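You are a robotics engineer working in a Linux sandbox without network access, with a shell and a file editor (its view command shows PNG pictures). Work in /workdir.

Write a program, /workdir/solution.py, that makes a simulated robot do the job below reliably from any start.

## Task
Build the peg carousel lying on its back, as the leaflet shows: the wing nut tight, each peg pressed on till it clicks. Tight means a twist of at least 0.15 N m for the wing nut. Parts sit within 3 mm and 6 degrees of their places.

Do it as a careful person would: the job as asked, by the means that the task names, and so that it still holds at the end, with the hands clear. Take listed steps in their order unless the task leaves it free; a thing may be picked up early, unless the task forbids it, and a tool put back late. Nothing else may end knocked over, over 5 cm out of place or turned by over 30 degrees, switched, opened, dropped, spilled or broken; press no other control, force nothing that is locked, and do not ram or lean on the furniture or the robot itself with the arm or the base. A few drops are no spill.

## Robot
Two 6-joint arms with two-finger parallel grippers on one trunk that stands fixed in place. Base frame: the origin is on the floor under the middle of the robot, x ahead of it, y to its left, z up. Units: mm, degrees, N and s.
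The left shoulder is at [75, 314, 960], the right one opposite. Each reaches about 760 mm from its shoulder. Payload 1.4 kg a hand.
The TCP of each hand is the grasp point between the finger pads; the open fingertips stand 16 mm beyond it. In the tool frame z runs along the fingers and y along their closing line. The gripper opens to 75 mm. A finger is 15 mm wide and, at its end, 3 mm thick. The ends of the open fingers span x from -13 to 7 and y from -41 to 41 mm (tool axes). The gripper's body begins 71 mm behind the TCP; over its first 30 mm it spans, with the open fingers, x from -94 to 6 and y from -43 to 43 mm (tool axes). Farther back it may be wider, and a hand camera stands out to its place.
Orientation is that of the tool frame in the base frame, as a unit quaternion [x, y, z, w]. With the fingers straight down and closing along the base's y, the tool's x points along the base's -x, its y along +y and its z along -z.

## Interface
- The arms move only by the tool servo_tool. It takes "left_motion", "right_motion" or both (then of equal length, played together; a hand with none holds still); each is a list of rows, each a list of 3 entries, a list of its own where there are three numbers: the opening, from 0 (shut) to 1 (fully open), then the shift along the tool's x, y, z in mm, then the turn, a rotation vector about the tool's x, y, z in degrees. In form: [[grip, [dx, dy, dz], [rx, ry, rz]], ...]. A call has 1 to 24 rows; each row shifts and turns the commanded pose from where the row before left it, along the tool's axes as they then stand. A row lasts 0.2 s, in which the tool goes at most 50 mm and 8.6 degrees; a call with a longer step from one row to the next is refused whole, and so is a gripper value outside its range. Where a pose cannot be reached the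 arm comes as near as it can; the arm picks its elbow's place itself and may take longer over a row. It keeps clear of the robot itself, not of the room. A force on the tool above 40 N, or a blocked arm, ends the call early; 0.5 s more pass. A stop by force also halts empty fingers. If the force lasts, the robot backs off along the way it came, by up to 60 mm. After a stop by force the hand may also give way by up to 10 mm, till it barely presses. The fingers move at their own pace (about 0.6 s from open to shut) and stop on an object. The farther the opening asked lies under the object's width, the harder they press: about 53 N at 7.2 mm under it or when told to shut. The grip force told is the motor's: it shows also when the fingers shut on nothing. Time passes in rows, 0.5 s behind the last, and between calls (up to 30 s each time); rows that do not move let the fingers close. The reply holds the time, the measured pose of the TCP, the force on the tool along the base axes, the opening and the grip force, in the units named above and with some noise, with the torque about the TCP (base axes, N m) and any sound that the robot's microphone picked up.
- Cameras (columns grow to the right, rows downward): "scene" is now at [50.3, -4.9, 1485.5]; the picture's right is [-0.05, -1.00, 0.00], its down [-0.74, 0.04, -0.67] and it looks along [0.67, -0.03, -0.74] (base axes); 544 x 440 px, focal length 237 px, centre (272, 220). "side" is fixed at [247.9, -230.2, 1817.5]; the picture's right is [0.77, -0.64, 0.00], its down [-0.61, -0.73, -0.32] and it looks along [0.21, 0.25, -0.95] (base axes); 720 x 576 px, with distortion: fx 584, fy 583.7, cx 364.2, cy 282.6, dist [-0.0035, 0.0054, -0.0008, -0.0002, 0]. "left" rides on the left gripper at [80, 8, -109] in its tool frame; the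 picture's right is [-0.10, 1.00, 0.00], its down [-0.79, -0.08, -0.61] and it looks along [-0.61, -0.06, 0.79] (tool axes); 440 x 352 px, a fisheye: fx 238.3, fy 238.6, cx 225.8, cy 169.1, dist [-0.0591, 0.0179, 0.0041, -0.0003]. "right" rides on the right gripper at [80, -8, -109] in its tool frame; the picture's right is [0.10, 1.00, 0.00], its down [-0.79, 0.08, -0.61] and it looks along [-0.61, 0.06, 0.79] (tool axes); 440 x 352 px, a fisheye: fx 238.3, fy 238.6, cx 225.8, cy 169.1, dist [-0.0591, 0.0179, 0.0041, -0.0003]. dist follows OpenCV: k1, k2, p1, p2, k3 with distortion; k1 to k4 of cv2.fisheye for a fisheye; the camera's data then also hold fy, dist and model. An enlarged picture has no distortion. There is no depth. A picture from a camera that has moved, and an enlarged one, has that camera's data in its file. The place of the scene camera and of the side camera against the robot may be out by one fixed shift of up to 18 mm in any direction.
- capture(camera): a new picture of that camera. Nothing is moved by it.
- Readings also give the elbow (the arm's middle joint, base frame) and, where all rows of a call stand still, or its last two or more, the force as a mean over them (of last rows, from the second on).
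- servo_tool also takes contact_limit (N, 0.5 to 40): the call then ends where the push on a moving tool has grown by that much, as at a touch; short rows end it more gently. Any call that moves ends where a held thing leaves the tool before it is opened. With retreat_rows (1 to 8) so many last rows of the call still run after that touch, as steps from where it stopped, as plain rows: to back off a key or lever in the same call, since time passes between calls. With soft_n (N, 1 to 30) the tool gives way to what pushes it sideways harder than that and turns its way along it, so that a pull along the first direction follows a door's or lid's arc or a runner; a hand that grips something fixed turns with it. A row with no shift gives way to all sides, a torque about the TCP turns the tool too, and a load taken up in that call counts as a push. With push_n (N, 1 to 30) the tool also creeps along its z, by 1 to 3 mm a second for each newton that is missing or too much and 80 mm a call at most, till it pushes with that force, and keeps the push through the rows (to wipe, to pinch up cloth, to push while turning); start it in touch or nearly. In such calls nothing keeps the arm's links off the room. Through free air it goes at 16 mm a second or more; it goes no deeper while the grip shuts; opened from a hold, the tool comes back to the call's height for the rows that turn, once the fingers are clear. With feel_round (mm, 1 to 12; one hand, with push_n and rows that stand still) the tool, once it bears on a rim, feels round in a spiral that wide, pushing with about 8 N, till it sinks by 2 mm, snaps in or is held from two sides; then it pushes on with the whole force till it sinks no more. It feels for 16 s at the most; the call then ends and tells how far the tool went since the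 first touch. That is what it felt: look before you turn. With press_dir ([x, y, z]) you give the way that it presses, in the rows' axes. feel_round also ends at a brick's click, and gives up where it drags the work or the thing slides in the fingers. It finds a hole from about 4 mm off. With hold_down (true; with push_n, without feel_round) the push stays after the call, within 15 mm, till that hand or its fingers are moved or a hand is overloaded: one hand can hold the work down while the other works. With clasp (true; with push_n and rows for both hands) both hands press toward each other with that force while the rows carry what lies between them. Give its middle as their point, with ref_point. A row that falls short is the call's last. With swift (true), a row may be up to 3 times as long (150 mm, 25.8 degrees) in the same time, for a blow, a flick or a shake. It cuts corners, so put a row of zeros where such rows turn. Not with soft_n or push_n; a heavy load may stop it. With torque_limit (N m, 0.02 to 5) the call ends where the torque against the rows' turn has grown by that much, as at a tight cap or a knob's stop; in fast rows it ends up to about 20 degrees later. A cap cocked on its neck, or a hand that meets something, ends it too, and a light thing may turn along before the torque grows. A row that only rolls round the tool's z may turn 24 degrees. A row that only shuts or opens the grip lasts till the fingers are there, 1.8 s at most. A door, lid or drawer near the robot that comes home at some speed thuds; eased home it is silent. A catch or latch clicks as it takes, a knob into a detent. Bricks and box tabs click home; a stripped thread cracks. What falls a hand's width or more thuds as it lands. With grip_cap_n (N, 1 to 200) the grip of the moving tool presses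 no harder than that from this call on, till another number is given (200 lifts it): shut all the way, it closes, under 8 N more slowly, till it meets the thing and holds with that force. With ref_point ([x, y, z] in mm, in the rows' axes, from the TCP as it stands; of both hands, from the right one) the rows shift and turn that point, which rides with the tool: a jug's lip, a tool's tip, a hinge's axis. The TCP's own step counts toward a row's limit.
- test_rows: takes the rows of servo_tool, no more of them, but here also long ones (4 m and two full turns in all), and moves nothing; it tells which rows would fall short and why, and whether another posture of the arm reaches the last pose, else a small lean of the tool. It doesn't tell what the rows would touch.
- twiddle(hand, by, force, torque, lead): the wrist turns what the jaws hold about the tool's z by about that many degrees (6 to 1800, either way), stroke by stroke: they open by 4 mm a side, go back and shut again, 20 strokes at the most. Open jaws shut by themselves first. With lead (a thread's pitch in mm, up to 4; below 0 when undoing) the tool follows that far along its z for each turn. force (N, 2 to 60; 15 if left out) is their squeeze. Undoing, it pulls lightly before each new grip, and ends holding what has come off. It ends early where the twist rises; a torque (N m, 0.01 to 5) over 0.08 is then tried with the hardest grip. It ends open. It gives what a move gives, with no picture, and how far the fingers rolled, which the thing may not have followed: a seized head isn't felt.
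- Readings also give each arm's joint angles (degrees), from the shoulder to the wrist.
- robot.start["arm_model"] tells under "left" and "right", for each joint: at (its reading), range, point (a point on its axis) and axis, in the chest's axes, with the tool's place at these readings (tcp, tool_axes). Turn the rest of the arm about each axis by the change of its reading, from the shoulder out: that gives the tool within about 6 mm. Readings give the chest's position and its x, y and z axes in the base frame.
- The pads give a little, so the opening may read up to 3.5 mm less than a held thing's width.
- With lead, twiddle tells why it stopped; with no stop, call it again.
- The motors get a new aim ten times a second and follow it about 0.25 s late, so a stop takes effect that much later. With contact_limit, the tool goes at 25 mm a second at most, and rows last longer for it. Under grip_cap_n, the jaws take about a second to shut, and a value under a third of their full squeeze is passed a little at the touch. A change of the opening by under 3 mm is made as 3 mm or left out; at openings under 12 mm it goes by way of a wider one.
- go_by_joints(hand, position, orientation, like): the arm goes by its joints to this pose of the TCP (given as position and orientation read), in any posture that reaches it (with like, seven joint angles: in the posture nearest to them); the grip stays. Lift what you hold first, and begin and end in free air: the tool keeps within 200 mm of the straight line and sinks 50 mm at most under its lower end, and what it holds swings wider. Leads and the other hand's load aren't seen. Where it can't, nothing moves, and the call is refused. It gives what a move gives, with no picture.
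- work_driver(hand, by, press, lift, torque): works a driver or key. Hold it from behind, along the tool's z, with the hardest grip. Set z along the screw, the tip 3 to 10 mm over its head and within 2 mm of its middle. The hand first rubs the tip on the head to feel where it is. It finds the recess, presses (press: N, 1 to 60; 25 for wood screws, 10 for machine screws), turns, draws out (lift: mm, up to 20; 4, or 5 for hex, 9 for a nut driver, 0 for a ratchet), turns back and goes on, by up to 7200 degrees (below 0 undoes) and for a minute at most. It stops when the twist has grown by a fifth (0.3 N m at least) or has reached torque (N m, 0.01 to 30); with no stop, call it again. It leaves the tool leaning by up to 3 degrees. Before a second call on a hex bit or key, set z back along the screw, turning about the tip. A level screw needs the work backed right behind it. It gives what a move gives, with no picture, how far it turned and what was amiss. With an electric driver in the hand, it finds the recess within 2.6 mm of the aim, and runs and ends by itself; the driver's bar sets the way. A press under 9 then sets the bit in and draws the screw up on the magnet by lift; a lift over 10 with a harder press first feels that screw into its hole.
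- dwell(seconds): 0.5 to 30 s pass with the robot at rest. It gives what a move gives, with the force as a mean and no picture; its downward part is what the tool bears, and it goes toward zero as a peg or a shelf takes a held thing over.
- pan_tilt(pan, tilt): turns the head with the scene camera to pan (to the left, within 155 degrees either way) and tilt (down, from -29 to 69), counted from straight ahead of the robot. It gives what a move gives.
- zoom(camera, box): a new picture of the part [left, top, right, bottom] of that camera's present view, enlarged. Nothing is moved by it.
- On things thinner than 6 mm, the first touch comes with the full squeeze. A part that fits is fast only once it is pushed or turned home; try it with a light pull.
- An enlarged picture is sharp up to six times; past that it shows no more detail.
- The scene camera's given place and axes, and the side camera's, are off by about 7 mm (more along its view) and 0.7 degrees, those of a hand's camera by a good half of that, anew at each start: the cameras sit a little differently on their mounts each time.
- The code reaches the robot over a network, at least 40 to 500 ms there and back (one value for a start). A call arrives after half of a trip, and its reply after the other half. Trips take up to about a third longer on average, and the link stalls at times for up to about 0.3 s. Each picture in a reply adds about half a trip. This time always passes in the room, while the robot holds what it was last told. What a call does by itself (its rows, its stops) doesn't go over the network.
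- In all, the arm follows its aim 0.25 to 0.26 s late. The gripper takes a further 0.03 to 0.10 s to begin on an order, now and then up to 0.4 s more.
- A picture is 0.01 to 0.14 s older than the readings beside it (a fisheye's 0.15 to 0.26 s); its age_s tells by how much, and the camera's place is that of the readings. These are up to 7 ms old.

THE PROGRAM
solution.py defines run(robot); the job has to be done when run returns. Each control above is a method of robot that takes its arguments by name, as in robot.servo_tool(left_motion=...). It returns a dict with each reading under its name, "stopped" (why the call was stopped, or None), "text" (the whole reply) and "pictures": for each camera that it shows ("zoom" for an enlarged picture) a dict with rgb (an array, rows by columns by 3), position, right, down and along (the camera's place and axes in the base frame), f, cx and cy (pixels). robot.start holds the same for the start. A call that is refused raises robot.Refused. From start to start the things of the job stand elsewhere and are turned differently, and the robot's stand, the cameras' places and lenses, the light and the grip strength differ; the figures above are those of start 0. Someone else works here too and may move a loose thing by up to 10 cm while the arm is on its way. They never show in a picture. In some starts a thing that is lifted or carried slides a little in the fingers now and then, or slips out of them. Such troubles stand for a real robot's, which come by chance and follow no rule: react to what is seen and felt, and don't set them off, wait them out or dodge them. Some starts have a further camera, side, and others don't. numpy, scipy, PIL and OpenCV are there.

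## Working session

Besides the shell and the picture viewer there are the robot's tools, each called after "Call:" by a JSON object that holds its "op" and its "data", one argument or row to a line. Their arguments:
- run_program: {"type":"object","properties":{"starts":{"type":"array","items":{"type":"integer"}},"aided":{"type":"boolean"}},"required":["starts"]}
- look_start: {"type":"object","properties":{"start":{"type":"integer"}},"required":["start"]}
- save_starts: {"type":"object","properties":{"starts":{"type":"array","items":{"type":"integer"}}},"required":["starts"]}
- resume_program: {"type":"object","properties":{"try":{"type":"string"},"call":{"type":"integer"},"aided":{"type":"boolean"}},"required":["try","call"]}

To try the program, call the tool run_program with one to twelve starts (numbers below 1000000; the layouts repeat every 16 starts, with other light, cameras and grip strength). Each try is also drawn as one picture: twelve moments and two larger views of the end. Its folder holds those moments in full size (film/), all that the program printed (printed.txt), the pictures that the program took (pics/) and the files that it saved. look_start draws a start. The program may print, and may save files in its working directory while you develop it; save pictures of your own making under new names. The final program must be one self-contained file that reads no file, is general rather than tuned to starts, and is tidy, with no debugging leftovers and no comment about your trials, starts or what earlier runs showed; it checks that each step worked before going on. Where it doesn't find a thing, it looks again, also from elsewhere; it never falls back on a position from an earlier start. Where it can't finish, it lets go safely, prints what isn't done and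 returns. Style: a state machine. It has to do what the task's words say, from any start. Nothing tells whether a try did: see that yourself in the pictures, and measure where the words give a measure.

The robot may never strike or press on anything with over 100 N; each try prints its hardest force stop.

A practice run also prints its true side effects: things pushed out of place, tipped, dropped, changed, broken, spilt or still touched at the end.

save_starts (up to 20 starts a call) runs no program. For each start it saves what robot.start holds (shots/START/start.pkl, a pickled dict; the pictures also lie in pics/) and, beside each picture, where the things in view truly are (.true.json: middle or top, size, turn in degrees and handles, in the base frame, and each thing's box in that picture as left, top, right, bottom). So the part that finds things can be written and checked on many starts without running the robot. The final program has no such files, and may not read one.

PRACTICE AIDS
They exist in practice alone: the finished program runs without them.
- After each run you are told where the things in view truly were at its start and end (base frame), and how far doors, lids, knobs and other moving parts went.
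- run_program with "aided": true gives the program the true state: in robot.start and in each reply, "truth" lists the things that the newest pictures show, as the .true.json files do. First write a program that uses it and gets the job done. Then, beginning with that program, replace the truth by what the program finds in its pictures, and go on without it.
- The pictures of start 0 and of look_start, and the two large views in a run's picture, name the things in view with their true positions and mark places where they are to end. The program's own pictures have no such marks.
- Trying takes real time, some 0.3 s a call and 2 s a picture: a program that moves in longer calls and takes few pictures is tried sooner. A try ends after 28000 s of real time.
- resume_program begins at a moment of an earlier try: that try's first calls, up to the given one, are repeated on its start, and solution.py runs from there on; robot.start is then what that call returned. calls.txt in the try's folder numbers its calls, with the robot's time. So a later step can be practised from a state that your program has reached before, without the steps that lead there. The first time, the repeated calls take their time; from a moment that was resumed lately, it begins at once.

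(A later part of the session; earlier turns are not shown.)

```bash
cd /workdir && cat src/d_view.py src/e_kin.py
```

```text
# ---------------------------------------------------------------------------------------------
# Pictures, and fitting shapes to their edges
# ---------------------------------------------------------------------------------------------
class View:
    """A picture without distortion, with the pose of its camera."""

    def __init__(self, picture, camera=None):
        self.rgb = np.ascontiguousarray(picture["rgb"][..., :3], np.float32)
        self.f = picture["f"]
        self.centre = np.array([picture["cx"], picture["cy"]]) - 0.5
        axes = np.array([picture["right"], picture["down"], picture["along"]]).T
        given = pose(picture["position"], Rotation.from_matrix(axes).as_matrix())
        self.camera = given if camera is None else camera
        self.size = np.array(self.rgb.shape[1::-1])
        self.screens = []

    def project(self, points):
        local = apply(inv(self.camera), points)
        return self.f * local[..., :2] / np.maximum(local[..., 2:], 1e-3) + self.centre

    def rays(self, pixels):
        pixels = np.asarray(pixels, float)
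        local = np.concatenate([(pixels - self.centre) / self.f, np.ones(pixels.shape[:-1] + (1,))], -1)
        return unit(local) @ self.camera[:3, :3].T

    def at_height(self, pixels, z):
        rays, eye = self.rays(pixels), self.camera[:3, 3]
        return eye + rays * (z - eye[2]) / np.minimum(rays[..., 2:], -1e-3)

    def contains(self, pixels, margin=0):
        return np.all((pixels >= margin) & (pixels <= self.size - 1 - margin), axis=-1)

    def sample(self, pixels, image=None):
        pixels = np.asarray(pixels, np.float32)
        return cv2.remap(self.rgb if image is None else image, pixels[..., 0], pixels[..., 1],
                         cv2.INTER_LINEAR, borderMode=cv2.BORDER_REPLICATE)


def zoom_box(lens, local, least=40):
    """The square part of a camera's whole picture that holds these points (in the camera's axes)."""
    sideways = np.linalg.norm(local[:, :2], axis=1) + 1e-9
    angle = np.minimum(np.arctan2(sideways, local[:, 2]), 1.2)
    if lens.get("model") == "fisheye":
        bent = angle * np.polyval(np.r_[lens["dist"][::-1], 1], angle ** 2)
    else:
        bent = np.tan(angle)
    pixels = lens["f"] * local[:, :2] * (bent / sideways)[:, None] + (lens["cx"], lens["cy"])
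    size = np.array(lens["rgb"].shape[1::-1])
    low, high = np.clip(pixels.min(0), 0, size), np.clip(pixels.max(0), 0, size)
    half = np.minimum(max((high - low).max(), least) / 2, size / 2)
    middle = np.clip((low + high) / 2, half, size - half)
    return [float(v) for v in np.r_[middle - half, middle + half]]


class Edges:
    """The visible edge points of a posed shape, with the contrast to be expected across each."""

    def __init__(self, view, shape, T, others=(), coarse=False, most=700):
        outline_only = coarse and shape.colour in CHROMA
        eye = apply(inv(T), view.camera[:3, 3])
        point, along, n1, n2 = shape.edges.transpose(1, 0, 2)
        front1, front2 = ((unit(eye - point) * n).sum(1) > 0 for n in (n1, n2))
        sharp = (n1 * n2).sum(1) < 0.9
        keep = (front1 != front2) | (front1 & sharp & (not outline_only))
        keep &= view.contains(view.project(apply(T, point)), 4)
        index = np.flatnonzero(keep)
        index = index[np.linspace(0, len(index) - 1, min(len(index), 2 * most)).astype(int)]
        point, along, is_rim = point[index], along[index], shape.is_rim[index]
        world = apply(T, point)
        pixel = view.project(world)
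        tangent = view.project(apply(T, point + 0.1 * along)) - pixel
        across = unit(tangent)[:, ::-1] * (1, -1)
        distance = np.linalg.norm(world - view.camera[:3, 3], axis=1)
        things = [(shape, T)] + list(others) + view.screens
        steps = np.array([0, -1, 1, -3, 3])[:, None, None]
        hits = cast_all(things, view.camera[:3, 3], view.rays((pixel + steps * across).reshape(-1, 2)))
        depth, normal, colour = (a.reshape((5, len(index)) + a.shape[1:]) for a in hits)
        seen = (depth[0] > distance - 0.4) & np.all(depth[3:] > distance - 6, axis=0)
        seen &= ~np.any(colour == HIDDEN, axis=0)
        seen &= np.linalg.norm(tangent, axis=1) > 0.025 * view.f / distance
        own = colour[1:3] == shape.colour
        outline = own[0] != own[1]
        crease = own[0] & own[1] & ((normal[1] * normal[2]).sum(1) < 0.9)
        light = normal[1:3, :, 2]
        self.weights = np.zeros((len(index), 3))
        self.signed = np.ones(len(index), bool)
        inward = np.where(own[1], 1.0, -1.0)
        if shape.colour in CHROMA:
            self.weights[outline] = np.outer(inward, CHROMA[shape.colour])[outline]
        elif shape.colour == BLACK:
            self.weights[outline] = -inward[outline, None] / 3
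            crease[:] = False
        else:
            self.weights[outline] = inward[outline, None] / 3
            self.signed[outline] = np.where(own[1], light[1], light[0])[outline] > 0.6
        self.weights[crease] = np.where(light[1] > light[0], 1.0, -1.0)[crease, None] / 3
        self.signed[crease] = np.abs(light[1] - light[0])[crease] > 0.2
        to_top = view.project(apply(T, point - 0.1 * n2[index] * (1, 1, 0))) - pixel
        self.weights[is_rim] = np.sign((to_top * across).sum(1))[is_rim, None] / 3
        self.signed[is_rim] = True
        use = seen & (outline | ((crease | is_rim) & (not outline_only)))
        self.point, self.along = point[use], along[use]
        self.weights, self.signed = self.weights[use], self.signed[use]

    def locate(self, view, T):
        pixel = view.project(apply(T, self.point))
        tangent = unit(view.project(apply(T, self.point + 0.1 * self.along)) - pixel)
        return pixel, tangent, tangent[:, ::-1] * (1, -1)

    def search(self, view, T, reach):
        """Where the picture has its best fitting edge across each point, and how strong it is."""
        pixel, tangent, across = self.locate(view, T)
        step = 0.5 if reach < 8 else 1.0
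        offsets = np.arange(-reach - 3, reach + 3.01, step)
        line = pixel[:, None] + offsets[:, None] * across[:, None]
        rgb = sum(view.sample(line + k * tangent[:, None]) for k in (-1.3, 0, 1.3)) / 3
        slope = ndimage.gaussian_filter1d(np.einsum("nkc,nc->nk", rgb, self.weights),
                                          0.9 / step, axis=1, order=1) / step
        slope = np.where(self.signed[:, None], slope, np.abs(slope))
        contrast = slope / (ndimage.uniform_filter1d(rgb.mean(2), int(5 / step), axis=1) + 25)
        peak = (slope > np.roll(slope, 1, 1)) & (slope >= np.roll(slope, -1, 1)) & (np.abs(offsets) <= reach)
        merit = peak * np.sqrt(np.clip(contrast, 0, 0.1)) * np.exp(-(offsets / reach) ** 2)
        best = np.clip(merit.argmax(1), 1, len(offsets) - 2)
        rows = np.arange(len(best))
        before, at, after = (slope[rows, best + k] for k in (-1, 0, 1))
        fine = np.clip(0.5 * (before - after) / np.minimum(before - 2 * at + after, -1e-6), -1, 1)
        strength = np.where(merit[rows, best] > 0, np.clip((contrast[rows, best] - 0.006) / 0.03, 0, 1), 0)
        return pixel + (offsets[best] + fine * step)[:, None] * across, across, strength


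class Fit:
    """A fitted pose, with the number of edge points in view and the share that the picture has."""

    def __init__(self, T, count=0, share=0.0, spread=None):
        self.T, self.count, self.share = T, count, share
        self.spread = np.eye(6) * 1e4 if spread is None else spread

    def good(self, share=0.55, count=40):
        return self.share >= share and self.count >= count

    def merit(self):
        return self.share * self.count / (self.count + 20)


def fit_shape(view, shape, start, slack, others=(), reaches=(16, 8, 4, 3, 2.5)):
    """Moves a shape from `start` till its edges lie on those of the picture.

    `slack` is how far it may stray: mm along, then degrees about, its own axes. A seventh unknown,
    `bleed`, is by how many pixels light areas spread into dark ones."""
    T = start.copy()
    stiffness = np.diag(np.r_[1 / np.square(slack), 4.0])
    for reach in reaches:
        edges = Edges(view, shape, T, others, reach > 6)
        if len(edges.point) < 12:
            return Fit(T)
        bright, bleed = edges.signed * np.sign(edges.weights.sum(1).round(3)), 0.0
        for _ in range(2):
            target, across, strength = edges.search(view, T, reach)
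            for narrowing in (1.0, 0.7, 0.5, 0.5):
                local = apply(inv(view.camera) @ T, edges.point)
                pixel = view.f * local[:, :2] / local[:, 2:] + view.centre
                miss = ((target - pixel) * across).sum(1) - bleed * bright
                pull = np.c_[across, -(across * local[:, :2]).sum(1) / local[:, 2]] * view.f / local[:, 2:]
                pull = pull @ view.camera[:3, :3].T @ T[:3, :3]
                J = np.c_[pull, np.radians(np.cross(edges.point, pull)), bright]
                weight = strength * np.clip(1 - (miss / (reach * narrowing * 1.3)) ** 2, 0, 1) ** 2
                weight = weight / (0.35 * reach) ** 2 * min(1.0, 150 / len(miss))
                off = inv(start) @ T
                H = J.T @ (J * weight[:, None]) + stiffness
                move = np.linalg.solve(H, J.T @ (weight * miss) - stiffness @ np.r_[off[:3, 3], rotvec(off), bleed])
                T, bleed = T @ pose(move[:3], rot(move[3:6])), bleed + move[6]
    found = (np.abs(miss) < 1.3) & (strength > 0.1)
    return Fit(T, len(found), found.mean(), np.linalg.inv(H)[:6, :6])


def search_shape(view, shape, guess, radius, turns=(0,), rises=(0,), others=(), keep=3):
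    """The likeliest poses of a shape that is shifted sideways from `guess` and turned about the vertical."""
    middle = apply(guess, shape.middle)
    scale = view.f / np.linalg.norm(middle - view.camera[:3, 3])
    blur = max(1.5 * scale, 1.2)
    smooth = cv2.GaussianBlur(view.rgb, (0, 0), blur)
    tone = smooth @ np.float32(CHROMA.get(shape.colour, (1 / 3, 1 / 3, 1 / 3)))
    slope = np.dstack(np.gradient(tone)[::-1]) * blur / (smooth.mean(2, keepdims=True) + 25)
    slope = np.float32(slope / (np.linalg.norm(slope, axis=2, keepdims=True) + 0.03))
    slope[[0, -1]] = slope[:, [0, -1]] = 0
    steps = np.arange(-radius, radius + 0.1, 2.0)
    grid = np.array([(x, y, 0) for x in steps for y in steps if np.hypot(x, y) <= radius + 0.1])
    found = []
    for turn, rise in itertools.product(turns, rises):
        T = pose(middle + rise * UP, rot(turn * UP)) @ pose(-middle) @ guess
        edges = Edges(view, shape, T, others, coarse=True, most=130)
        if len(edges.point) < 10:
            continue
        across = edges.locate(view, T)[2]
        sign = np.sign(edges.weights @ CHROMA.get(shape.colour, (1, 1, 1)))
        pixels = view.project(apply(T, edges.point) + grid[:, None])
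        response = (view.sample(pixels, slope) * across).sum(2) * sign
        score = np.where(edges.signed, response, 0.7 * np.abs(response)).sum(1) / (len(sign) + 10)
        for _ in range(keep):
            best = score.argmax()
            found.append((score[best], shifted(T, grid[best])))
            score[np.linalg.norm(grid - grid[best], axis=1) < 8] = -1
    chosen = []
    for score, T in sorted(found, key=lambda item: -item[0]):
        if len(chosen) < keep and all(shape.distance(T, other) > 6 for other in chosen):
            chosen.append(T)
    return chosen


def find_shape(view, shape, guess, radius, others=(), turns=(0,), slack=(10, 10, 10, 4, 4, 8)):
    """The best fit of a shape that is thought to stand within a radius of `guess`."""
    best = Fit(guess)
    if radius < 10:
        best = fit_shape(view, shape, guess, slack, others)
    if not best.good(0.7):
        for start in search_shape(view, shape, guess, max(radius, 4), turns, (-8, 0, 8) if radius > 20 else (0,), others):
            if not best.good(0.8):
                reaches = (16, 8, 4, 3, 2.5) if radius >= 10 else (6, 4, 3, 2.5)
                best = max(best, fit_shape(view, shape, start, slack, others, reaches), key=Fit.merit)
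    return best


# ---------------------------------------------------------------------------------------------
# Kinematics. Joints: swing, shoulder, elbow, wrist pitch, wrist yaw, roll
# ---------------------------------------------------------------------------------------------
SHOULDER_Z, SHOULDER_OUT, UPPER_ARM, FOREARM, WRIST_LINK = 960.0, 20.0, 263.9, 252.3, 74.0
WRIST_TO_TCP = np.array([44.1, 0.0, 166.3])
JOINT_LOW = np.array([-140.0, -88.0, 9.0, -74.2, -88.0, -118.0])
JOINT_HIGH = np.array([140.0, 118.0, 161.0, 101.7, 88.0, 118.0])
WORKING_POSTURE = np.array([0.0, 47.5, 64.0, 68.5, 0.0, 0.0])


class Chain:
    """An arm whose joints read short by `zero`. At the working posture the TCP's place reads true even so."""

    def __init__(self, shoulder, zero=np.zeros(6)):
        self.base, self.zero = np.array([shoulder[0], shoulder[1], SHOULDER_Z]), zero
        self.base = self.base + (self.forward(WORKING_POSTURE - zero) - self.forward(WORKING_POSTURE))[:3, 3]

    def forward(self, q):
        q = q + self.zero
        a = np.radians(np.cumsum(q[1:4]))
        links = np.array([UPPER_ARM, FOREARM, WRIST_LINK])
        swing = about(2, q[0])
        R = swing @ about(1, q[1:4].sum()) @ about(0, q[4]) @ about(2, q[5])
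        wrist = self.base + swing @ (SHOULDER_OUT + links @ np.sin(a), 0, links @ np.cos(a))
        return pose(wrist + R @ WRIST_TO_TCP, R)

    def inverse(self, T):
        """The joint angles for a pose; the elbow comes out negative where it is out of reach."""
        x, y, z = T[:3, 3] - T[:3, :3] @ WRIST_TO_TCP - self.base
        swing = np.degrees(np.arctan2(y, x))
        R = about(2, -swing) @ T[:3, :3]
        pitch = np.arctan2(R[0, 2], R[2, 2]) % (2 * np.pi)
        out = np.hypot(x, y) - SHOULDER_OUT - WRIST_LINK * np.sin(pitch)
        up = z - WRIST_LINK * np.cos(pitch)
        cosine = (out ** 2 + up ** 2 - UPPER_ARM ** 2 - FOREARM ** 2) / (2 * UPPER_ARM * FOREARM)
        elbow = np.arccos(max(cosine, -1)) if cosine <= 1 else -np.arccosh(cosine)
        shoulder = np.arctan2(out, up) - np.arctan2(FOREARM * np.sin(elbow), UPPER_ARM + FOREARM * np.cos(elbow))
        return np.r_[swing, np.degrees([shoulder, elbow, pitch - shoulder - elbow,
                                        np.arcsin(np.clip(-R[1, 2], -1, 1)), np.arctan2(R[1, 0], R[1, 1])])] - self.zero

    def levers(self, q, point):
        """For a degree of each joint: how a point of the tool shifts, and how the tool turns."""
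        T = self.forward(q)
        moved = [self.forward(q + 0.1 * step) for step in np.eye(6)]
        return np.array([np.r_[apply(M, point) - apply(T, point), rotvec(M @ inv(T))] for M in moved]).T / 0.1

    def margin(self, T):
        """How many degrees the tightest joint has to spare at this pose."""
        q = self.inverse(T)
        return min((q - JOINT_LOW).min(), (JOINT_HIGH - q).min())

    def within_reach(self, T, margin=8.0):
        """The pose itself, or else the same place with the fingers leaning outward as far as needed."""
        outward = unit((T[:3, 3] - self.base) * (1, 1, 0))
        options = [pose(T[:3, 3], rot(np.cross(outward, UP) * lean) @ T[:3, :3]) for lean in range(0, 70, 3)]
        return max(options, key=lambda option: min(self.margin(option), margin))
```

```bash
cd /workdir && cat src/f_hand.py src/g_find.py
```

```text
# ---------------------------------------------------------------------------------------------
# One arm with its gripper and camera. Its joints are soft, stick within a band round their
# aim, and read a few degrees off; `band` and `chain` hold what has been learned about that.
# ---------------------------------------------------------------------------------------------
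FULL_OPENING = 75.0
FRICTION_BAND = np.array([0.3, 1.3, 0.8, 0.6, 0.7, 0.6])
STIFFNESS = np.radians([80.0, 80.0, 80.0, 10.0, 10.0, 10.0])
SHOULDER = np.eye(6)[1]
PARKED = np.array([55.0, 0.0, 100.0, 80.0, 0.0, 0.0])
ZERO_DOUBT = np.array([0.4, 1.2, 1.2, 3.0, 2.0, 1.2])
ZERO_DRIFT = np.array([0.0, 0.08, 0.08, 0.15, 0.15, 0.05])
LEVEL_NOISE = np.array([0.7, 0.4, 0.4])


class Trouble(Exception):
    """A step did not go as it should."""


class Hand:
    def __init__(self, robot, side):
        self.robot, self.side = robot, side
        self.chain = self.nominal = Chain(robot.start["arm_model"][side]["point"][0])
        self.lens = robot.start["pictures"][side]
        self.doubt = np.diag(ZERO_DOUBT ** 2)
        self.band = np.array([FRICTION_BAND, FRICTION_BAND])
        self.clicked = False
        self.note(robot.start)
        self.aim = self.read
        self.levelled_at = self.joints
        self.opening = FULL_OPENING
        self.mount = inv(self.read) @ View(self.lens).camera
        self.mount_known = self.parked = False

    def note(self, reply):
        self.reply = reply  # dbg
        self.clicked |= any(sound in (reply.get("heard") or "") for sound in ("snap", "click"))
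        self.read = pose(reply[self.side + "_position"],
                         Rotation.from_quat(reply[self.side + "_orientation"]).as_matrix())
        self.joints = self.nominal.inverse(self.read)
        self.width = reply[self.side + "_width"]
        self.force = np.array(reply.get(self.side + "_mean force", reply[self.side + "_force"]))
        self.twist = reply[self.side + "_torque"][2]
        self.angles = reply[self.side + "_joint angles"]
        return reply

    @property
    def tool(self):
        """The best estimate of where the tool truly is."""
        return self.chain.forward(self.joints)

    def send(self, targets, **options):
        """Plays joint targets, one row each."""
        aims = [self.aim]
        for target in np.clip(targets, JOINT_LOW + 1, JOINT_HIGH - 1):
            last, aim = aims[-1], self.nominal.forward(target)
            count = int(row_share(last, aim) / 0.95) + 1
            aims += [blend(last, aim, share) for share in np.arange(1, count + 1) / count]
        self.parked = False
        for first in range(0, len(aims) - 1, 24):
            way = aims[first:first + 25]
            steps = [inv(a) @ b for a, b in zip(way, way[1:])]
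            rows = [[self.opening / FULL_OPENING, s[:3, 3].tolist(), rotvec(s).tolist()] for s in steps]
            reply = self.note(self.robot.servo_tool(**{self.side + "_motion": rows}, **options))
            self.aim = way[-1]
            log_call(self)  # dbg
            if reply["stopped"]:
                self.aim = self.read
                raise Trouble(reply["stopped"])

    def move(self, commands, pace=0.7, load=None, **options):
        """Follows joint commands in short rows, aiming ahead of them by the friction and any load."""
        steps = [self.joints]
        for command in commands:
            for count in itertools.count(1):
                between = np.linspace(steps[-1], command, count + 1)
                way = [self.chain.forward(q) for q in between]
                if all(row_share(a, b) < pace for a, b in zip(way, way[1:])):
                    break
            steps += list(between[1:])
        lead, targets = np.zeros(6), []
        for last, step in zip(steps, steps[1:]):
            lead = np.clip(lead + 4 * (step - last), -FRICTION_BAND, FRICTION_BAND)
            targets.append(step + lead + (self.give(step, *load) if load else 0))
        self.send(targets + [targets[-1], targets[-1] - lead], **options)

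    def nudge(self, step):
        """Turns joints by small angles with a pulse that just overcomes their friction."""
        start, which = self.joints, (np.int32(step > 0), np.arange(6))
        pulse = start + step + np.sign(step) * self.band[which]
        self.send([pulse, pulse, start + step])
        short = np.sign(step) * (start + step - self.joints)
        self.band[which] = np.clip(self.band[which] + 0.5 * short, 0.3 * FRICTION_BAND, 2.2 * FRICTION_BAND)

    def steer(self, goal, tolerance, point=(0, 0, 0)):
        """Brings a point of the tool close to its goal, the last bit with the wrist alone.

        What is left is an error in the direction in which the shoulder moves the point."""
        for _ in range(14):
            error = self.chain.inverse(goal) - self.joints
            levers = self.chain.levers(self.joints, point)[:3]
            miss = apply(goal, point) - apply(self.tool, point)
            step = error * (np.abs(error) > (np.inf,) * 5 + (0.4 + tolerance / 2,))
            lower, step[3], step[4] = np.linalg.solve(levers[:, [1, 3, 4]], miss - levers @ step)
            lean = np.hypot((error - step)[1:4].sum() - lower, (error - step)[4])
            trace("  steer", miss, lower, lean, step[3:])  # dbg
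            if lean > 0.8 + tolerance / 2 or abs(lower) > 0.22 + tolerance / 20:
                step = error * (np.abs(error) > (0.15, 0.15, 0.2, 0.3, 0.3, 0.4))
            elif np.linalg.norm(levers @ step) > tolerance or step[5]:
                step[3:5] *= np.linalg.norm(levers * step, axis=0)[3:5] > tolerance / 2
            else:
                break
            self.nudge(step)

    def relax(self):
        """Aims at where the joints are, so that the tool neither presses nor pulls."""
        self.send([self.joints])

    def give(self, joints, point, force, twist=(0, 0, 0)):
        """How far the joints must be aimed past their places for the tool to exert this load."""
        levers = self.chain.levers(joints, point)
        return (force @ levers[:3] / np.radians(1000) + twist @ levers[3:]) / STIFFNESS

    def grip(self, opening, **options):
        self.opening = min(opening, FULL_OPENING)
        self.send([self.nominal.inverse(self.aim)] * 2, **options)

    def line(self, *goals):
        """Joint commands for straight moves through these poses."""
        commands = []
        for start, goal in zip((self.tool,) + goals, goals):
            count = int(row_share(start, goal) / 0.6) + 1
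            commands += [self.chain.inverse(blend(start, goal, share)) for share in np.arange(1, count + 1) / count]
        return commands

    def raised(self, T, height):
        return self.chain.within_reach(shifted(T, UP * max(0.0, height - T[2, 3])))

    def rise(self, height):
        """Joint commands that go straight up, the fingers leaning only as late as the reach demands."""
        start = self.tool
        return self.line(*(self.raised(start, z) for z in np.linspace(start[2, 3], max(height, start[2, 3]), 4)))

    def route(self, goal, height):
        """Joint commands that go up to a height, across by the joints, and down to the goal."""
        commands = self.rise(height)
        down = [self.chain.inverse(self.raised(goal, z)) for z in np.linspace(max(height, goal[2, 3]), goal[2, 3], 4)]
        for q in np.linspace(commands[-1], down[0], int(np.abs(down[0] - commands[-1]).max() / 15) + 2)[1:]:
            commands.append(self.chain.inverse(self.raised(self.chain.forward(q), height)))
        return commands + down[1:]

    def reset_aim(self):
        """Makes the commanded pose known again, which drifts over many rows. For free air only."""
        place = self.read
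        self.note(self.robot.go_by_joints(hand=self.side, position=place[:3, 3].tolist(),
                                          orientation=Rotation.from_matrix(place[:3, :3]).as_quat().tolist(),
                                          like=list(self.angles)))
        self.aim = place
        trace("reset", self.joints - self.nominal.inverse(place), self.reply["clock"])  # dbg

    def park(self, height):
        """Moves the hand out of the head's view, open unless it holds something."""
        if not self.parked:
            self.opening = FULL_OPENING * bool(self.opening)
            self.move(self.route(self.chain.forward(PARKED * (np.sign(self.chain.base[1]), 1, 1, 1, 1, 1)), height))
            self.parked = True

    def look(self, points):
        """An enlarged picture that holds these points."""
        camera = self.tool @ self.mount
        reply = self.robot.zoom(camera=self.side, box=zoom_box(self.lens, apply(inv(camera), points)))
        view = View(reply["pictures"]["zoom"], camera)
        view.screens = [(PALM, self.tool)] + [(finger, self.tool @ pose((0, side * self.width / 2, 0)))
                                              for side, finger in FINGERS.items()]
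        return view

    def find_fingers(self):
        """Corrects the camera's place on the hand by where its picture shows the open fingers."""
        view = self.look(apply(self.tool, [(6, y, z) for y in (-55, 55) for z in (30, -45)]))
        view.screens = []
        fit = fit_shape(view, OPEN_FINGERS, self.tool, (4, 4, 4, 0.3, 0.3, 0.3), reaches=(30, 20, 12, 8, 5, 3))
        if fit.good(0.6):
            self.mount, self.mount_known = inv(fit.T) @ view.camera, fit.share > 0.8
        trace("mount", self.mount[:3, 3], fit.share)  # dbg

    def level_by(self, fit, z):
        """Learns the joints' zero errors from a fitted part that is known to stand upright at height z."""
        seen = inv(self.tool) @ fit.T

        def misfit(zero):
            T = Chain(self.nominal.base, zero).forward(self.joints) @ seen
            return np.r_[T[2, 3] - z, np.degrees(T[:2, 2])]

        R = fit.T[:3, :3]
        pick = np.zeros((3, 6))
        pick[0, :3], pick[1, 3:], pick[2, 3:] = R[2], R[1], -R[0]
        noise = 3 * pick @ fit.spread @ pick.T + np.diag(LEVEL_NOISE ** 2)
        moved = min(np.abs(self.joints - self.levelled_at).max() / 40, 1.0)
        self.doubt += np.diag(ZERO_DRIFT ** 2) * moved
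        zero = self.chain.zero
        J = np.array([misfit(zero + step) - misfit(zero) for step in np.eye(6)]).T
        gain = self.doubt @ J.T @ np.linalg.inv(J @ self.doubt @ J.T + noise)
        self.chain = Chain(self.nominal.base, zero - gain @ misfit(zero))
        self.doubt = (np.eye(6) - gain @ J) @ self.doubt
        self.levelled_at = self.joints
        return self.tool @ seen


def row_share(a, b):
    """How much of the longest row of servo_tool the step from pose a to pose b takes."""
    step = inv(a) @ b
    turn = np.degrees(np.arccos(np.clip((np.trace(step[:3, :3]) - 1) / 2, -1, 1)))
    return max(np.linalg.norm(step[:3, 3]) / 50, turn / 8.6)


# ---------------------------------------------------------------------------------------------
# Finding things in a picture without knowing where they are
# ---------------------------------------------------------------------------------------------
WORK_AREA = ((130.0, 720.0), (-620.0, 620.0))
TRAY_HALF = 133.0
CELL = 2.0


def plan_of(view, z, image):
    """A picture redrawn from above at height z: its values, where it has any, and the cells' places."""
    x, y = np.meshgrid(*(np.arange(low, high, CELL) for low, high in WORK_AREA), indexing="ij")
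    places = np.dstack([x, y, np.full(x.shape, z)])
    pixels = view.project(places)
    inside = view.contains(pixels, 2)
    window = ndimage.find_objects(inside.astype(int))
    window = window[0] if window else (slice(0, 4), slice(0, 4))
    return view.sample(pixels[window], np.float32(image)), inside[window], places[window]


def peaks(score, least, spacing, most):
    score = score.copy()
    rows, columns = np.indices(score.shape)
    for _ in range(most):
        best = np.unravel_index(score.argmax(), score.shape)
        if score[best] < least:
            return
        yield best
        score[np.hypot(rows - best[0], columns - best[1]) < spacing / CELL] = -np.inf


def find_rectangles(view, z, half, lighter, yaws, least, spacing, most):
    """Poses of rectangles at height z that are lighter, or else darker, than what is round them."""
    light, inside, places = plan_of(view, z, np.log(cv2.GaussianBlur(view.rgb.mean(2), (0, 0), 0.7) + 20))
    slopes = np.array(np.gradient(cv2.GaussianBlur(light, (0, 0), 0.8))) * inside
    slopes /= np.linalg.norm(slopes, axis=0) + 0.03
    reach = int(np.hypot(*half) / CELL) + 3
    offsets = np.dstack(np.mgrid[-reach:reach + 1, -reach:reach + 1]) * CELL
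    scores = []
    for yaw in yaws:
        body = np.clip((half - np.abs(offsets @ about(2, yaw)[:2, :2])).min(2) / CELL + 0.5, 0, 1)
        outline = np.array(np.gradient(body))
        outline /= np.linalg.norm(outline, axis=0).sum() * (1 if lighter else -1)
        scores.append(sum(cv2.filter2D(np.float32(s), -1, np.float32(o), borderType=cv2.BORDER_CONSTANT)
                          for s, o in zip(slopes, outline)))
    return [flat(*places[cell], yaws[np.argmax([s[cell] for s in scores])])
            for cell in peaks(np.max(scores, axis=0), least, spacing, most)]


def find_trays(view):
    return find_rectangles(view, TABLE_Z + 10, (TRAY_HALF, TRAY_HALF), False, np.arange(0, 90, 3), 0.2, 260, 2)


def find_table_edge(view):
    """How far ahead the light table top begins."""
    light, inside, places = plan_of(view, TABLE_Z, np.log(view.rgb.mean(2) + 20))
    middle = np.abs(places[0, :, 1]) < 160
    profile = np.median(light[:, middle], axis=1)
    level = np.percentile(profile[inside[:, middle].all(1) & (places[:, 0, 0] > 380)], 70)
    on_top = ndimage.binary_opening(ndimage.binary_closing(profile > level - 0.45, np.ones(2)), np.ones(30))
    return places[on_top.argmax(), 0, 0]


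def colour_mask(view, colour):
    smooth = cv2.GaussianBlur(view.rgb, (0, 0), 0.8)
    lit = smooth[smooth.mean(2) >= np.median(smooth.mean(2))]
    smooth /= np.median(lit / (lit.mean(1, keepdims=True) + 1), axis=0)
    chroma = smooth - smooth.mean(2, keepdims=True)
    tint = chroma @ unit(CHROMA[colour])
    return (tint > 0.09 * (smooth.mean(2) + 40)) & (tint > 0.85 * np.linalg.norm(chroma, axis=2))


def seeds(view, shape):
    """Places that look like this kind of part, each with the ways it may be turned."""
    if shape is ARM:
        bars = find_rectangles(view, TRAY_Z + ARM_TOP, (56.0, 7.0), True, np.arange(0, 180, 5), 0.2, 24, 9)
        return [(T[:3, 3], yaw_of(T) + np.array([0, 180])) for T in bars]
    size, least, most, yaws = {DISC: (12, 0.3, 4, [0]), NUT: (7, 0.2, 5, range(0, 180, 20)),
                               PEG: (10, 0.15, 9, range(0, 180, 30))}[shape]
    mask, inside, places = plan_of(view, TRAY_Z + shape.middle[2], colour_mask(view, shape.colour))
    density = np.subtract(*(cv2.GaussianBlur(mask, (0, 0), k * size / CELL) for k in (1, 3))) * inside
    tops = np.where(density >= ndimage.maximum_filter(density, 5), density, 0)
    return [(places[cell], yaws) for cell in peaks(tops, least, 2.5 * size, most)]


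def spot_hub(view, shape):
    """The hub, found by its round plate, which the disc may cover, and its hook. None if it is not there."""
    teal, _, places = plan_of(view, TABLE_Z + 4, colour_mask(view, TEAL))
    plate = np.maximum(teal, plan_of(view, TABLE_Z + 4, colour_mask(view, YELLOW))[0])
    offsets = np.dstack(np.mgrid[-62:63, -62:63]) * CELL
    radius = np.linalg.norm(offsets, axis=2)

    def contrast(image, inner, outer):
        kernel = np.float32(inner / inner.sum() - outer / outer.sum())
        return cv2.filter2D(image, -1, kernel, borderType=cv2.BORDER_CONSTANT)

    scores = []
    for yaw in range(0, 360, 5):
        wire = KDTree(apply(flat(0, 0, 0, yaw + HOOK_YAW), HOOK_WIRE)[:, :2]).query(offsets)[0]
        scores.append(contrast(teal, wire < 3, (6 < wire) & (wire < 11) & (radius > 48)))
    score = np.max(scores, axis=0) + contrast(plate, radius < 41, (47 < radius) & (radius < 60))
    for cell in peaks(score, 0.75, 30, 2):
        guess = flat(*places[cell][:2], TABLE_Z, 5 * np.argmax([s[cell] for s in scores]))
        fit = fit_shape(view, shape, guess, (8, 8, 3, 1.5, 1.5, 4), reaches=(8, 6, 4, 3, 2.5))
        trace("hub", score[cell], fit.share, fit.count, (inv(guess) @ fit.T)[:3, 3], rotvec(inv(guess) @ fit.T))  # dbg
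        if fit.good(0.5):
            return upright(fit.T, TABLE_Z)
    return None


def spot(views, shape, wanted, floor_at, others=()):
    """The upright parts of one kind that the pictures show best, besides the `others`."""
    found = []
    for view, place, yaws in ((view, *seed) for view in views for seed in seeds(view, shape)):
        sure = [fit for fit in found if fit.good(0.8)]
        if len(sure) >= wanted:
            break
        taken = [apply(T, shape.middle) for T in [fit.T for fit in sure] + [T for s, T in others if s is shape]]
        if any(np.linalg.norm((place - other)[:2]) < 20 for other in taken):
            continue
        guess = flat(place[0], place[1], floor_at(place), 0) @ pose(-shape.middle * (1, 1, 0))
        around = list(others) + [(shape, fit.T) for fit in sure]
        starts = search_shape(view, shape, guess, 14, yaws, others=around, keep=2)
        fits = [fit_shape(view, shape, T, (8, 8, 3, 1.5, 1.5, 20), around, reaches=(6, 4, 3, 2.5)) for T in starts]
        best = max(fits, key=lambda fit: fit.share, default=Fit(guess))
        if best.good(0.68) and all(np.linalg.norm((apply(best.T, shape.middle) - other)[:2]) > 14 for other in taken):
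            found.append(best)
    chosen = []
    for fit in sorted(found, key=lambda fit: -fit.share):
        if all(np.linalg.norm(apply(fit.T, shape.middle) - apply(T, shape.middle)) > 14 for T in chosen):
            chosen.append(fit.T)
    trace("spot", shape.colour, sorted(round(float(fit.share), 2) for fit in found))  # dbg
    return chosen[:wanted]
```

```bash
cd /workdir && cat src/h_plan.py src/i_table.py
```

```text
# ---------------------------------------------------------------------------------------------
# The leaflet's steps, and the choice of grasps
# ---------------------------------------------------------------------------------------------
def block_corners(low, high):
    return np.array(list(itertools.product(*zip(low, high))), float)


class Kind:
    """How one kind of part is handled.

    `pinch` is the point of the part that goes between the pads, `depth` how far beyond the TCP it
    lies then. `entry` is the part's height over its seat when it first touches the pin or stud."""

    def __init__(self, name, shape, side, pinch, depth, yaws, width, opening, period,
                 entry=0.0, tolerance=0.0, rest=0.0, play=(4, 1, 4, 1, 4, 1), focus=None, sways=(0,),
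                 rolls=(0,), pitches=(0, 8, 12, 16, 19, 22, 25, 28, 34), easy_pitch=90):
        self.name, self.shape, self.side, self.width, self.opening = name, shape, side, width, opening
        self.period, self.entry, self.tolerance, self.rest, self.play = period, entry, tolerance, rest, play
        self.sways = sways
        self.focus = block_corners(*focus) if focus else shape.around(pose(), 5)
        self.grasps = [[pose(pinch, tool_turn(yaw, pitch, r)) @ pose((0, 0, -depth)) for r in (roll, 0)]
                       + [0.1 * pitch + 1.5 * max(0, pitch - easy_pitch) + 0.3 * abs(roll)]
                       for yaw in yaws for pitch in pitches for roll in rolls]

    def variants(self, T):
        """The poses that are as good as this one."""
        return [T @ flat(0, 0, 0, yaw) for yaw in range(0, 360, self.period)]


ALL_ROUND = range(0, 360, 15)
HUBS = Kind("hub", HUB, "left", (0, 0, 32), 6.0, ALL_ROUND, 7.8, 36, 360, pitches=(0, 10, 20, 30, 38))
ARMS = Kind("arm", ARM, "left", (33, 0, 11), 10.0, [0], 13.8, 29, 360, PIN_TOP - ARM_UNDERSIDE, 0.9,
            focus=((-10, -10, 0), (60, 10, 20)), sways=(-3, 0, 3), rolls=(0, -6, 6, -12, 12, -18, 18))
DISCS = Kind("disc", DISC, "right", (0, 0, 5), 11.5, ALL_ROUND, 54.5, 75, 30, CENTRE_STUD_TOP - ARM_TOP, 1.8,
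             play=(4, 4, 4, 3, 3, 1), pitches=(0, 8, 14, 18, 21, 24, 27, 30))
NUTS = Kind("wing nut", NUT, "right", (0, 0, 16), 9.0, (90, 270), 42.0, 68, 30,
            CENTRE_STUD_TOP - ARM_TOP - DISC_TOP, 1.0, 7.0, play=(1, 4, 4, 4, 2, 6), sways=range(0, 180, 15),
            pitches=(10, 14, 18, 20, 22, 24, 27, 30))
WINGS = Kind("wing nut", NUT, "right", (0, 0, 16), 9.0, (90, 270), 42.0, 75, 180, pitches=(15, 10, 20, 5, 25, 0, 32))
PEGS = Kind("peg", PEG, "right", (0, 0, 52), 4.0, (0, 180), 12.2, 44, 180, ARM_STUD_TOP - ARM_TOP, 1.1, 7.0,
            focus=((-14, -12, -40), (14, 12, 62)), rolls=(0, -6, 6, -12, 12), easy_pitch=16)


class Step:
    """One part's place in the carousel, in the hub's frame, and the step whose part carries it."""

    def __init__(self, kind, seat, carrier=None):
        self.kind, self.seat, self.place, self.carrier = kind, seat, seat, carrier
        self.done, self.tries = False, 0


def leaflet_steps():
    arms = [Step(ARMS, flat(0, 0, 0, slot) @ pose((PIN_RADIUS, 0, 0))) for slot in SLOT_ORDER]
    middle = [Step(DISCS, pose((0, 0, ARM_TOP))), Step(NUTS, pose((0, 0, ARM_TOP + DISC_TOP)))]
    return arms + middle + [Step(PEGS, arm.seat @ pose((ARM_STUD, 0, ARM_TOP)), arm) for arm in arms]


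def block(low, high):
    return Solid(block_corners(low, high), HIDDEN, spacing=100)


HAND_BODY = [block((-94, -58, -105), (8, 58, -59)), block((-82, -38, -200), (-6, 38, -105)),
             block((66, -24, -136), (104, 24, -98)), block((-6, -16, -132), (70, 16, -112))]
BARE_FINGERS = {side: finger_shape(side, HIDDEN) for side in (-1, 1)}
TRUNK = np.array([(x, y, z) for x, z in ((165, 800), (165, 850), (165, 895), (115, 895))
                  for y in range(-400, 401, 25)], float)


def obstacles(things):
    return np.vstack([TRUNK] + [apply(T, shape.outline) for shape, T in things])


def clearance(T, opening, points):
    """About how far the hand at this pose stays from the points and, but for its fingers, the trays."""
    local = apply(inv(T), points)
    local = local[np.linalg.norm(local - (0, 0, -70), axis=1) < 180]
    gaps = [apply(T, solid.corners)[:, 2].min() - TABLE_Z - 13 for solid in HAND_BODY]
    for solids, y in [(HAND_BODY, 0)] + [(BARE_FINGERS[side], side * opening / 2) for side in (-1, 1)]:
        gaps += [((local - (0, y, 0)) @ solid.planes[:, :3].T + solid.planes[:, 3]).max(1).min(initial=99)
                 for solid in solids]
    return min(gaps)


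def strain(hand, T, opening=0.0, points=None):
    """0 for an easy pose, more for one near the arm's limits or near other things, inf for no pose."""
    margin = hand.chain.margin(T)
    if margin < 6:
        return np.inf
    gap = 20 if points is None else clearance(T, opening, points)
    stretch = max(0, 30 - hand.chain.inverse(T)[2])
    return np.inf if gap < 2 else 0.3 * max(0, 22 - margin) + 0.4 * stretch + 0.6 * max(0, 10 - gap)


def choose_grasp(hand, kind, part, seats, points, seat_points=None):
    """The easiest way to take a part and put it in one of the seats: cost, grasp, pose in the hand."""
    best = (np.inf, None, None)
    for grasp, square, cost in sorted(kind.grasps, key=lambda option: option[2]):
        if cost < best[0] and np.isfinite(strain(hand, part @ grasp)):
            cost += strain(hand, part @ grasp, kind.opening, points)
            if cost < best[0]:
                cost += min(strain(hand, seat @ square, kind.width + 12, seat_points) for seat in seats)
                best = min(best, (cost, grasp, inv(square)), key=lambda option: option[0])
    return best


def seat_cost(hand, kind, seat, held=None):
    """How hard it is for a hand to bring a part to this seat, with any grasp or the one it has."""
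    if held is not None:
        return min(strain(hand, variant @ inv(held)) for variant in kind.variants(seat))
    best = np.inf
    for grasp, square, cost in kind.grasps:
        if cost < best and np.array_equal(grasp, square):
            best = min(best, cost + strain(hand, seat @ square))
    return best


def hub_way(start, site, turn, count):
    return [flat(*(start[:3, 3] + share * (site - start[:3, 3])), yaw_of(start) + share * turn)
            for share in np.linspace(0, 1, count)]


def overhang(hub, arms, edge):
    """How far the feet of these arms come too near to the table's edge."""
    return max([0.0] + [edge + 8 - apply(hub @ arm.seat, (ARM_STUD, 0, 0))[0] for arm in arms])


def step_cost(hand, table, hub, step, held=None):
    """How hard a step is with the hub at this pose. A peg needs the table under its arm's foot."""
    if step.carrier and overhang(hub, [step.carrier], table.edge):
        return np.inf
    return seat_cost(hand, step.kind, hub @ step.seat, held)


def choose_shift(worker, movers, table, site):
    """Which hand takes the hub, how, and by how much it turns it so that the next seats are in reach.

    It is taken by its stud, or by the nut once that is on, and then only turned the way that tightens."""
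    steps = table.pending(table.pending()[0].kind)
    kind, handle = table.handle()
    arms = [step for step in table.steps if step.kind is ARMS]
    mounted = [step for step in arms if step.done]
    points = obstacles(table.strewn() + [thing for thing in table.built() if thing[0] is PEG])
    options = []
    for turn in range(-180, 181 if kind is HUBS else 1, 5):
        way = hub_way(table.hub, site, turn, 12)
        costs = [step_cost(worker, table, way[-1], step) for step in steps[:4 if steps[0] in arms else 6]]
        cost = np.minimum(costs, 12).sum() + 10 * (min(costs if steps[0].carrier else costs[:1]) > 5) + abs(turn) / 200
        if mounted and kind is HUBS:
            swept = max(overhang(hub, mounted, table.edge) for hub in way[2:])
            cost += abs(turn) / 100 + overhang(way[-1], arms, table.edge) + swept
        options.append((cost, turn))
    best = (np.inf, None, None, None)
    for cost, turn in sorted(options):
        way = hub_way(table.hub, site, turn, 5 if mounted else 2)
        for hand, (grasp, _, extra) in itertools.product(movers, kind.grasps):
            total = cost + extra + (hand is not worker)
            for hub, near in [(hub, None) for hub in way] + [(way[0], points)]:
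                if total < best[0]:
                    total += strain(hand, hub @ handle @ grasp, kind.opening, near) / 2
            best = min(best, (total, hand, grasp, turn), key=lambda option: option[0])
    if best[1] is None:
        raise Trouble("the hub is out of reach")
    return best[1:]


def choose_stroke(hands, place):
    """The hand and grasp that can turn the nut by half a turn, and the nut's yaw at the end of such a stroke."""
    best = (3.0, None, None, None)
    for hand, (rank, (grasp, _, _)) in itertools.product(hands, enumerate(WINGS.grasps[:len(WINGS.grasps) // 2])):
        margins = np.array([hand.chain.margin(flat(*place, yaw) @ grasp) for yaw in range(0, 360, 10)])
        worst = ndimage.minimum_filter1d(margins, 21, mode="wrap")
        merit = min(worst.max(), 14) - 0.5 * rank + 2 * (hand.side == WINGS.side)
        if worst.max() > 4:
            best = max(best, (merit, hand, grasp, 10 * worst.argmax() - 90), key=lambda option: option[0])
    if best[1] is None:
        raise Trouble("the wing nut is out of reach")
    return best[1:]


def tray_gap(trays, places):
    """How far places lie outside the nearest tray; below zero on a tray."""
    gaps = [np.full(np.shape(places)[:-1], 999.0)]
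    for tray in trays:
        out = np.abs(apply(inv(tray), places)[..., :2]) - TRAY_HALF
        gaps.append(np.linalg.norm(np.maximum(out, 0), axis=-1) + np.minimum(out.max(-1), 0))
    return np.min(gaps, axis=0)


def site_costs(hands, table, places):
    """How ill places suit the hub: it needs room for the whole carousel, near to the arms that work on it."""
    room = tray_gap(table.trays, places)
    for shape, T in table.strewn():
        if table.floor_at(T[:3, 3]) == TABLE_Z:
            room = np.minimum(room, np.linalg.norm(places[:, None, :2] - apply(T, shape.box)[:, :2], axis=2).min(1) - 5)
    reach = np.max([np.linalg.norm((places - hand.chain.base)[:, :2], axis=1) for hand in hands], axis=0)
    inset = places[:, 0] - table.edge
    return (reach / 10 + np.maximum(0, reach - 440) ** 2 / 50 + 0.5 * np.maximum(0, 330 - places[:, 0])
            + 1.5 * np.maximum(0, 138 - inset) + 20 * np.maximum(0, 112 - inset)
            + 0.6 * np.maximum(0, 168 - room) + 8 * np.maximum(0, 145 - room))


def choose_site(hands, table):
    """The best place for the hub, and how much worse its present place is."""
    places = np.array([(x, y, TABLE_Z) for x in range(300, 600, 3) for y in range(-261, 262, 3)] + [table.hub[:3, 3]])
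    costs = site_costs(hands, table, places)
    return places[costs.argmin()], costs[-1] - costs.min()
# ---------------------------------------------------------------------------------------------
# What is known of the things on the table
# ---------------------------------------------------------------------------------------------
MOST_HEAD_ERROR = 36.0


class Part:
    def __init__(self, kind, T):
        self.kind, self.T = kind, T


class Table:
    def __init__(self, robot):
        self.robot = robot
        self.steps = leaflet_steps()
        self.hub, self.loose, self.trays, self.edge = None, [], [], None
        self.head_error, self.head_errors = np.zeros(3), []
        self.nut = next(step for step in self.steps if step.kind is NUTS)
        self.tight, self.unseen, self.lens = False, [], None

    def pending(self, kind=None):
        return [step for step in self.steps if not step.done and kind in (None, step.kind)]

    def riders(self, but=None):
        return [(step.kind.shape, step.place) for step in self.steps if step.done and step is not but]

    def carousel(self):
        return Loaded(HUB, self.riders())

    def built(self, but=None):
        return [(HUB, self.hub)] + [(shape, self.hub @ T) for shape, T in self.riders(but)]

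    def strewn(self, but=None):
        return [(part.kind.shape, part.T) for part in self.loose if part is not but]

    def handle(self):
        """What the hub is held by to move it, and where on the hub that is."""
        return (WINGS, self.nut.place) if self.nut.done else (HUBS, pose())

    def floor_at(self, place):
        return TRAY_Z if tray_gap(self.trays, place) < 0 else TABLE_Z

    def picture(self, xs, ys):
        """An enlarged picture of a part of the table, from the head."""
        corners = np.array(list(itertools.product(xs, ys, (TABLE_Z, TABLE_Z + 60)))) - self.head_error
        box = zoom_box(self.lens, apply(inv(View(self.lens).camera), corners))
        view = View(self.robot.zoom(camera="scene", box=box)["pictures"]["zoom"])
        view.camera = shifted(view.camera, self.head_error)
        return view

    def survey(self, in_hand=None):
        self.robot.pan_tilt(pan=0, tilt=58)
        self.lens = self.robot.capture(camera="scene")["pictures"]["scene"]
        whole = self.picture((120, 720), (-540, 540))
        middle, left, right = (self.picture((230, 690), ys) for ys in ((-210, 210), (90, 500), (-500, -90)))
        self.trays, self.edge = find_trays(whole), find_table_edge(whole)
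        self.hub, self.loose = self.find_hub([middle, left, right]), []
        self.check_seats(in_hand)
        for kind in (PEGS, DISCS, NUTS, ARMS):
            views = [left, middle, right] if kind is ARMS else [right, middle, left]
            wanted = len(self.pending(kind)) - (kind is in_hand)
            unseen = [step for step in self.unseen if step.kind is kind]
            found = spot(views, kind.shape, wanted + len(unseen), self.floor_at, self.built() + self.strewn())
            self.loose += [Part(kind, upright(T, self.floor_at(apply(T, kind.shape.middle)))) for T in found]
            for step in unseen[:max(0, len(found) - wanted)]:
                step.done = False
        self.tight &= self.nut.done
        for view in (middle, left, right):  # dbg
            show(view, self.built() + self.strewn(), "survey", index=True)  # dbg

    def check_seats(self, in_hand):
        """Notes mounted parts that are not to be seen, and a part that has fallen into its seat."""
        view = self.picture(*(self.hub[:2, 3, None] + (-140, 140)))
        self.unseen = [step for step in self.steps if step.done and self.seated(view, step) < 0.45]
        trace("seated", [(int(step.done), round(self.seated(view, step), 2)) for step in self.steps])  # dbg
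        show(view, self.built(), "seats")  # dbg
        for step in self.pending()[:1]:
            step.done = step.kind not in (PEGS, in_hand) and self.seated(view, step) > 0.65

    def seated(self, view, step):
        """How much of a part's outline the picture shows at its seat."""
        shape, others = step.kind.shape, self.built(step)
        starts = [self.hub @ step.place @ flat(0, 0, 0, yaw) for yaw in step.kind.sways]
        return max(fit_shape(view, shape, T, (2, 2, 1.5, 0.5, 0.5, 3), others, (6, 4, 2.5)).merit() for T in starts)

    def find_hub(self, views):
        for view in views:
            hub = spot_hub(view, self.carousel())
            if hub is not None:
                return hub
        raise Trouble("the hub is not to be seen")

    def correct(self, by):
        """Takes in how far from the head's sighting a hand has found a thing, and shifts the rest to match."""
        error = (self.head_error + by) * (1, 1, 0)
        if np.linalg.norm(error) < MOST_HEAD_ERROR:
            self.head_errors.append(error)
            change = np.median(self.head_errors[-3:], axis=0) - self.head_error
            self.head_error, self.edge = self.head_error + change, self.edge + change[0]
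            self.trays = [shifted(tray, change) for tray in self.trays]
            for part in self.loose:
                part.T = shifted(part.T, change)
```

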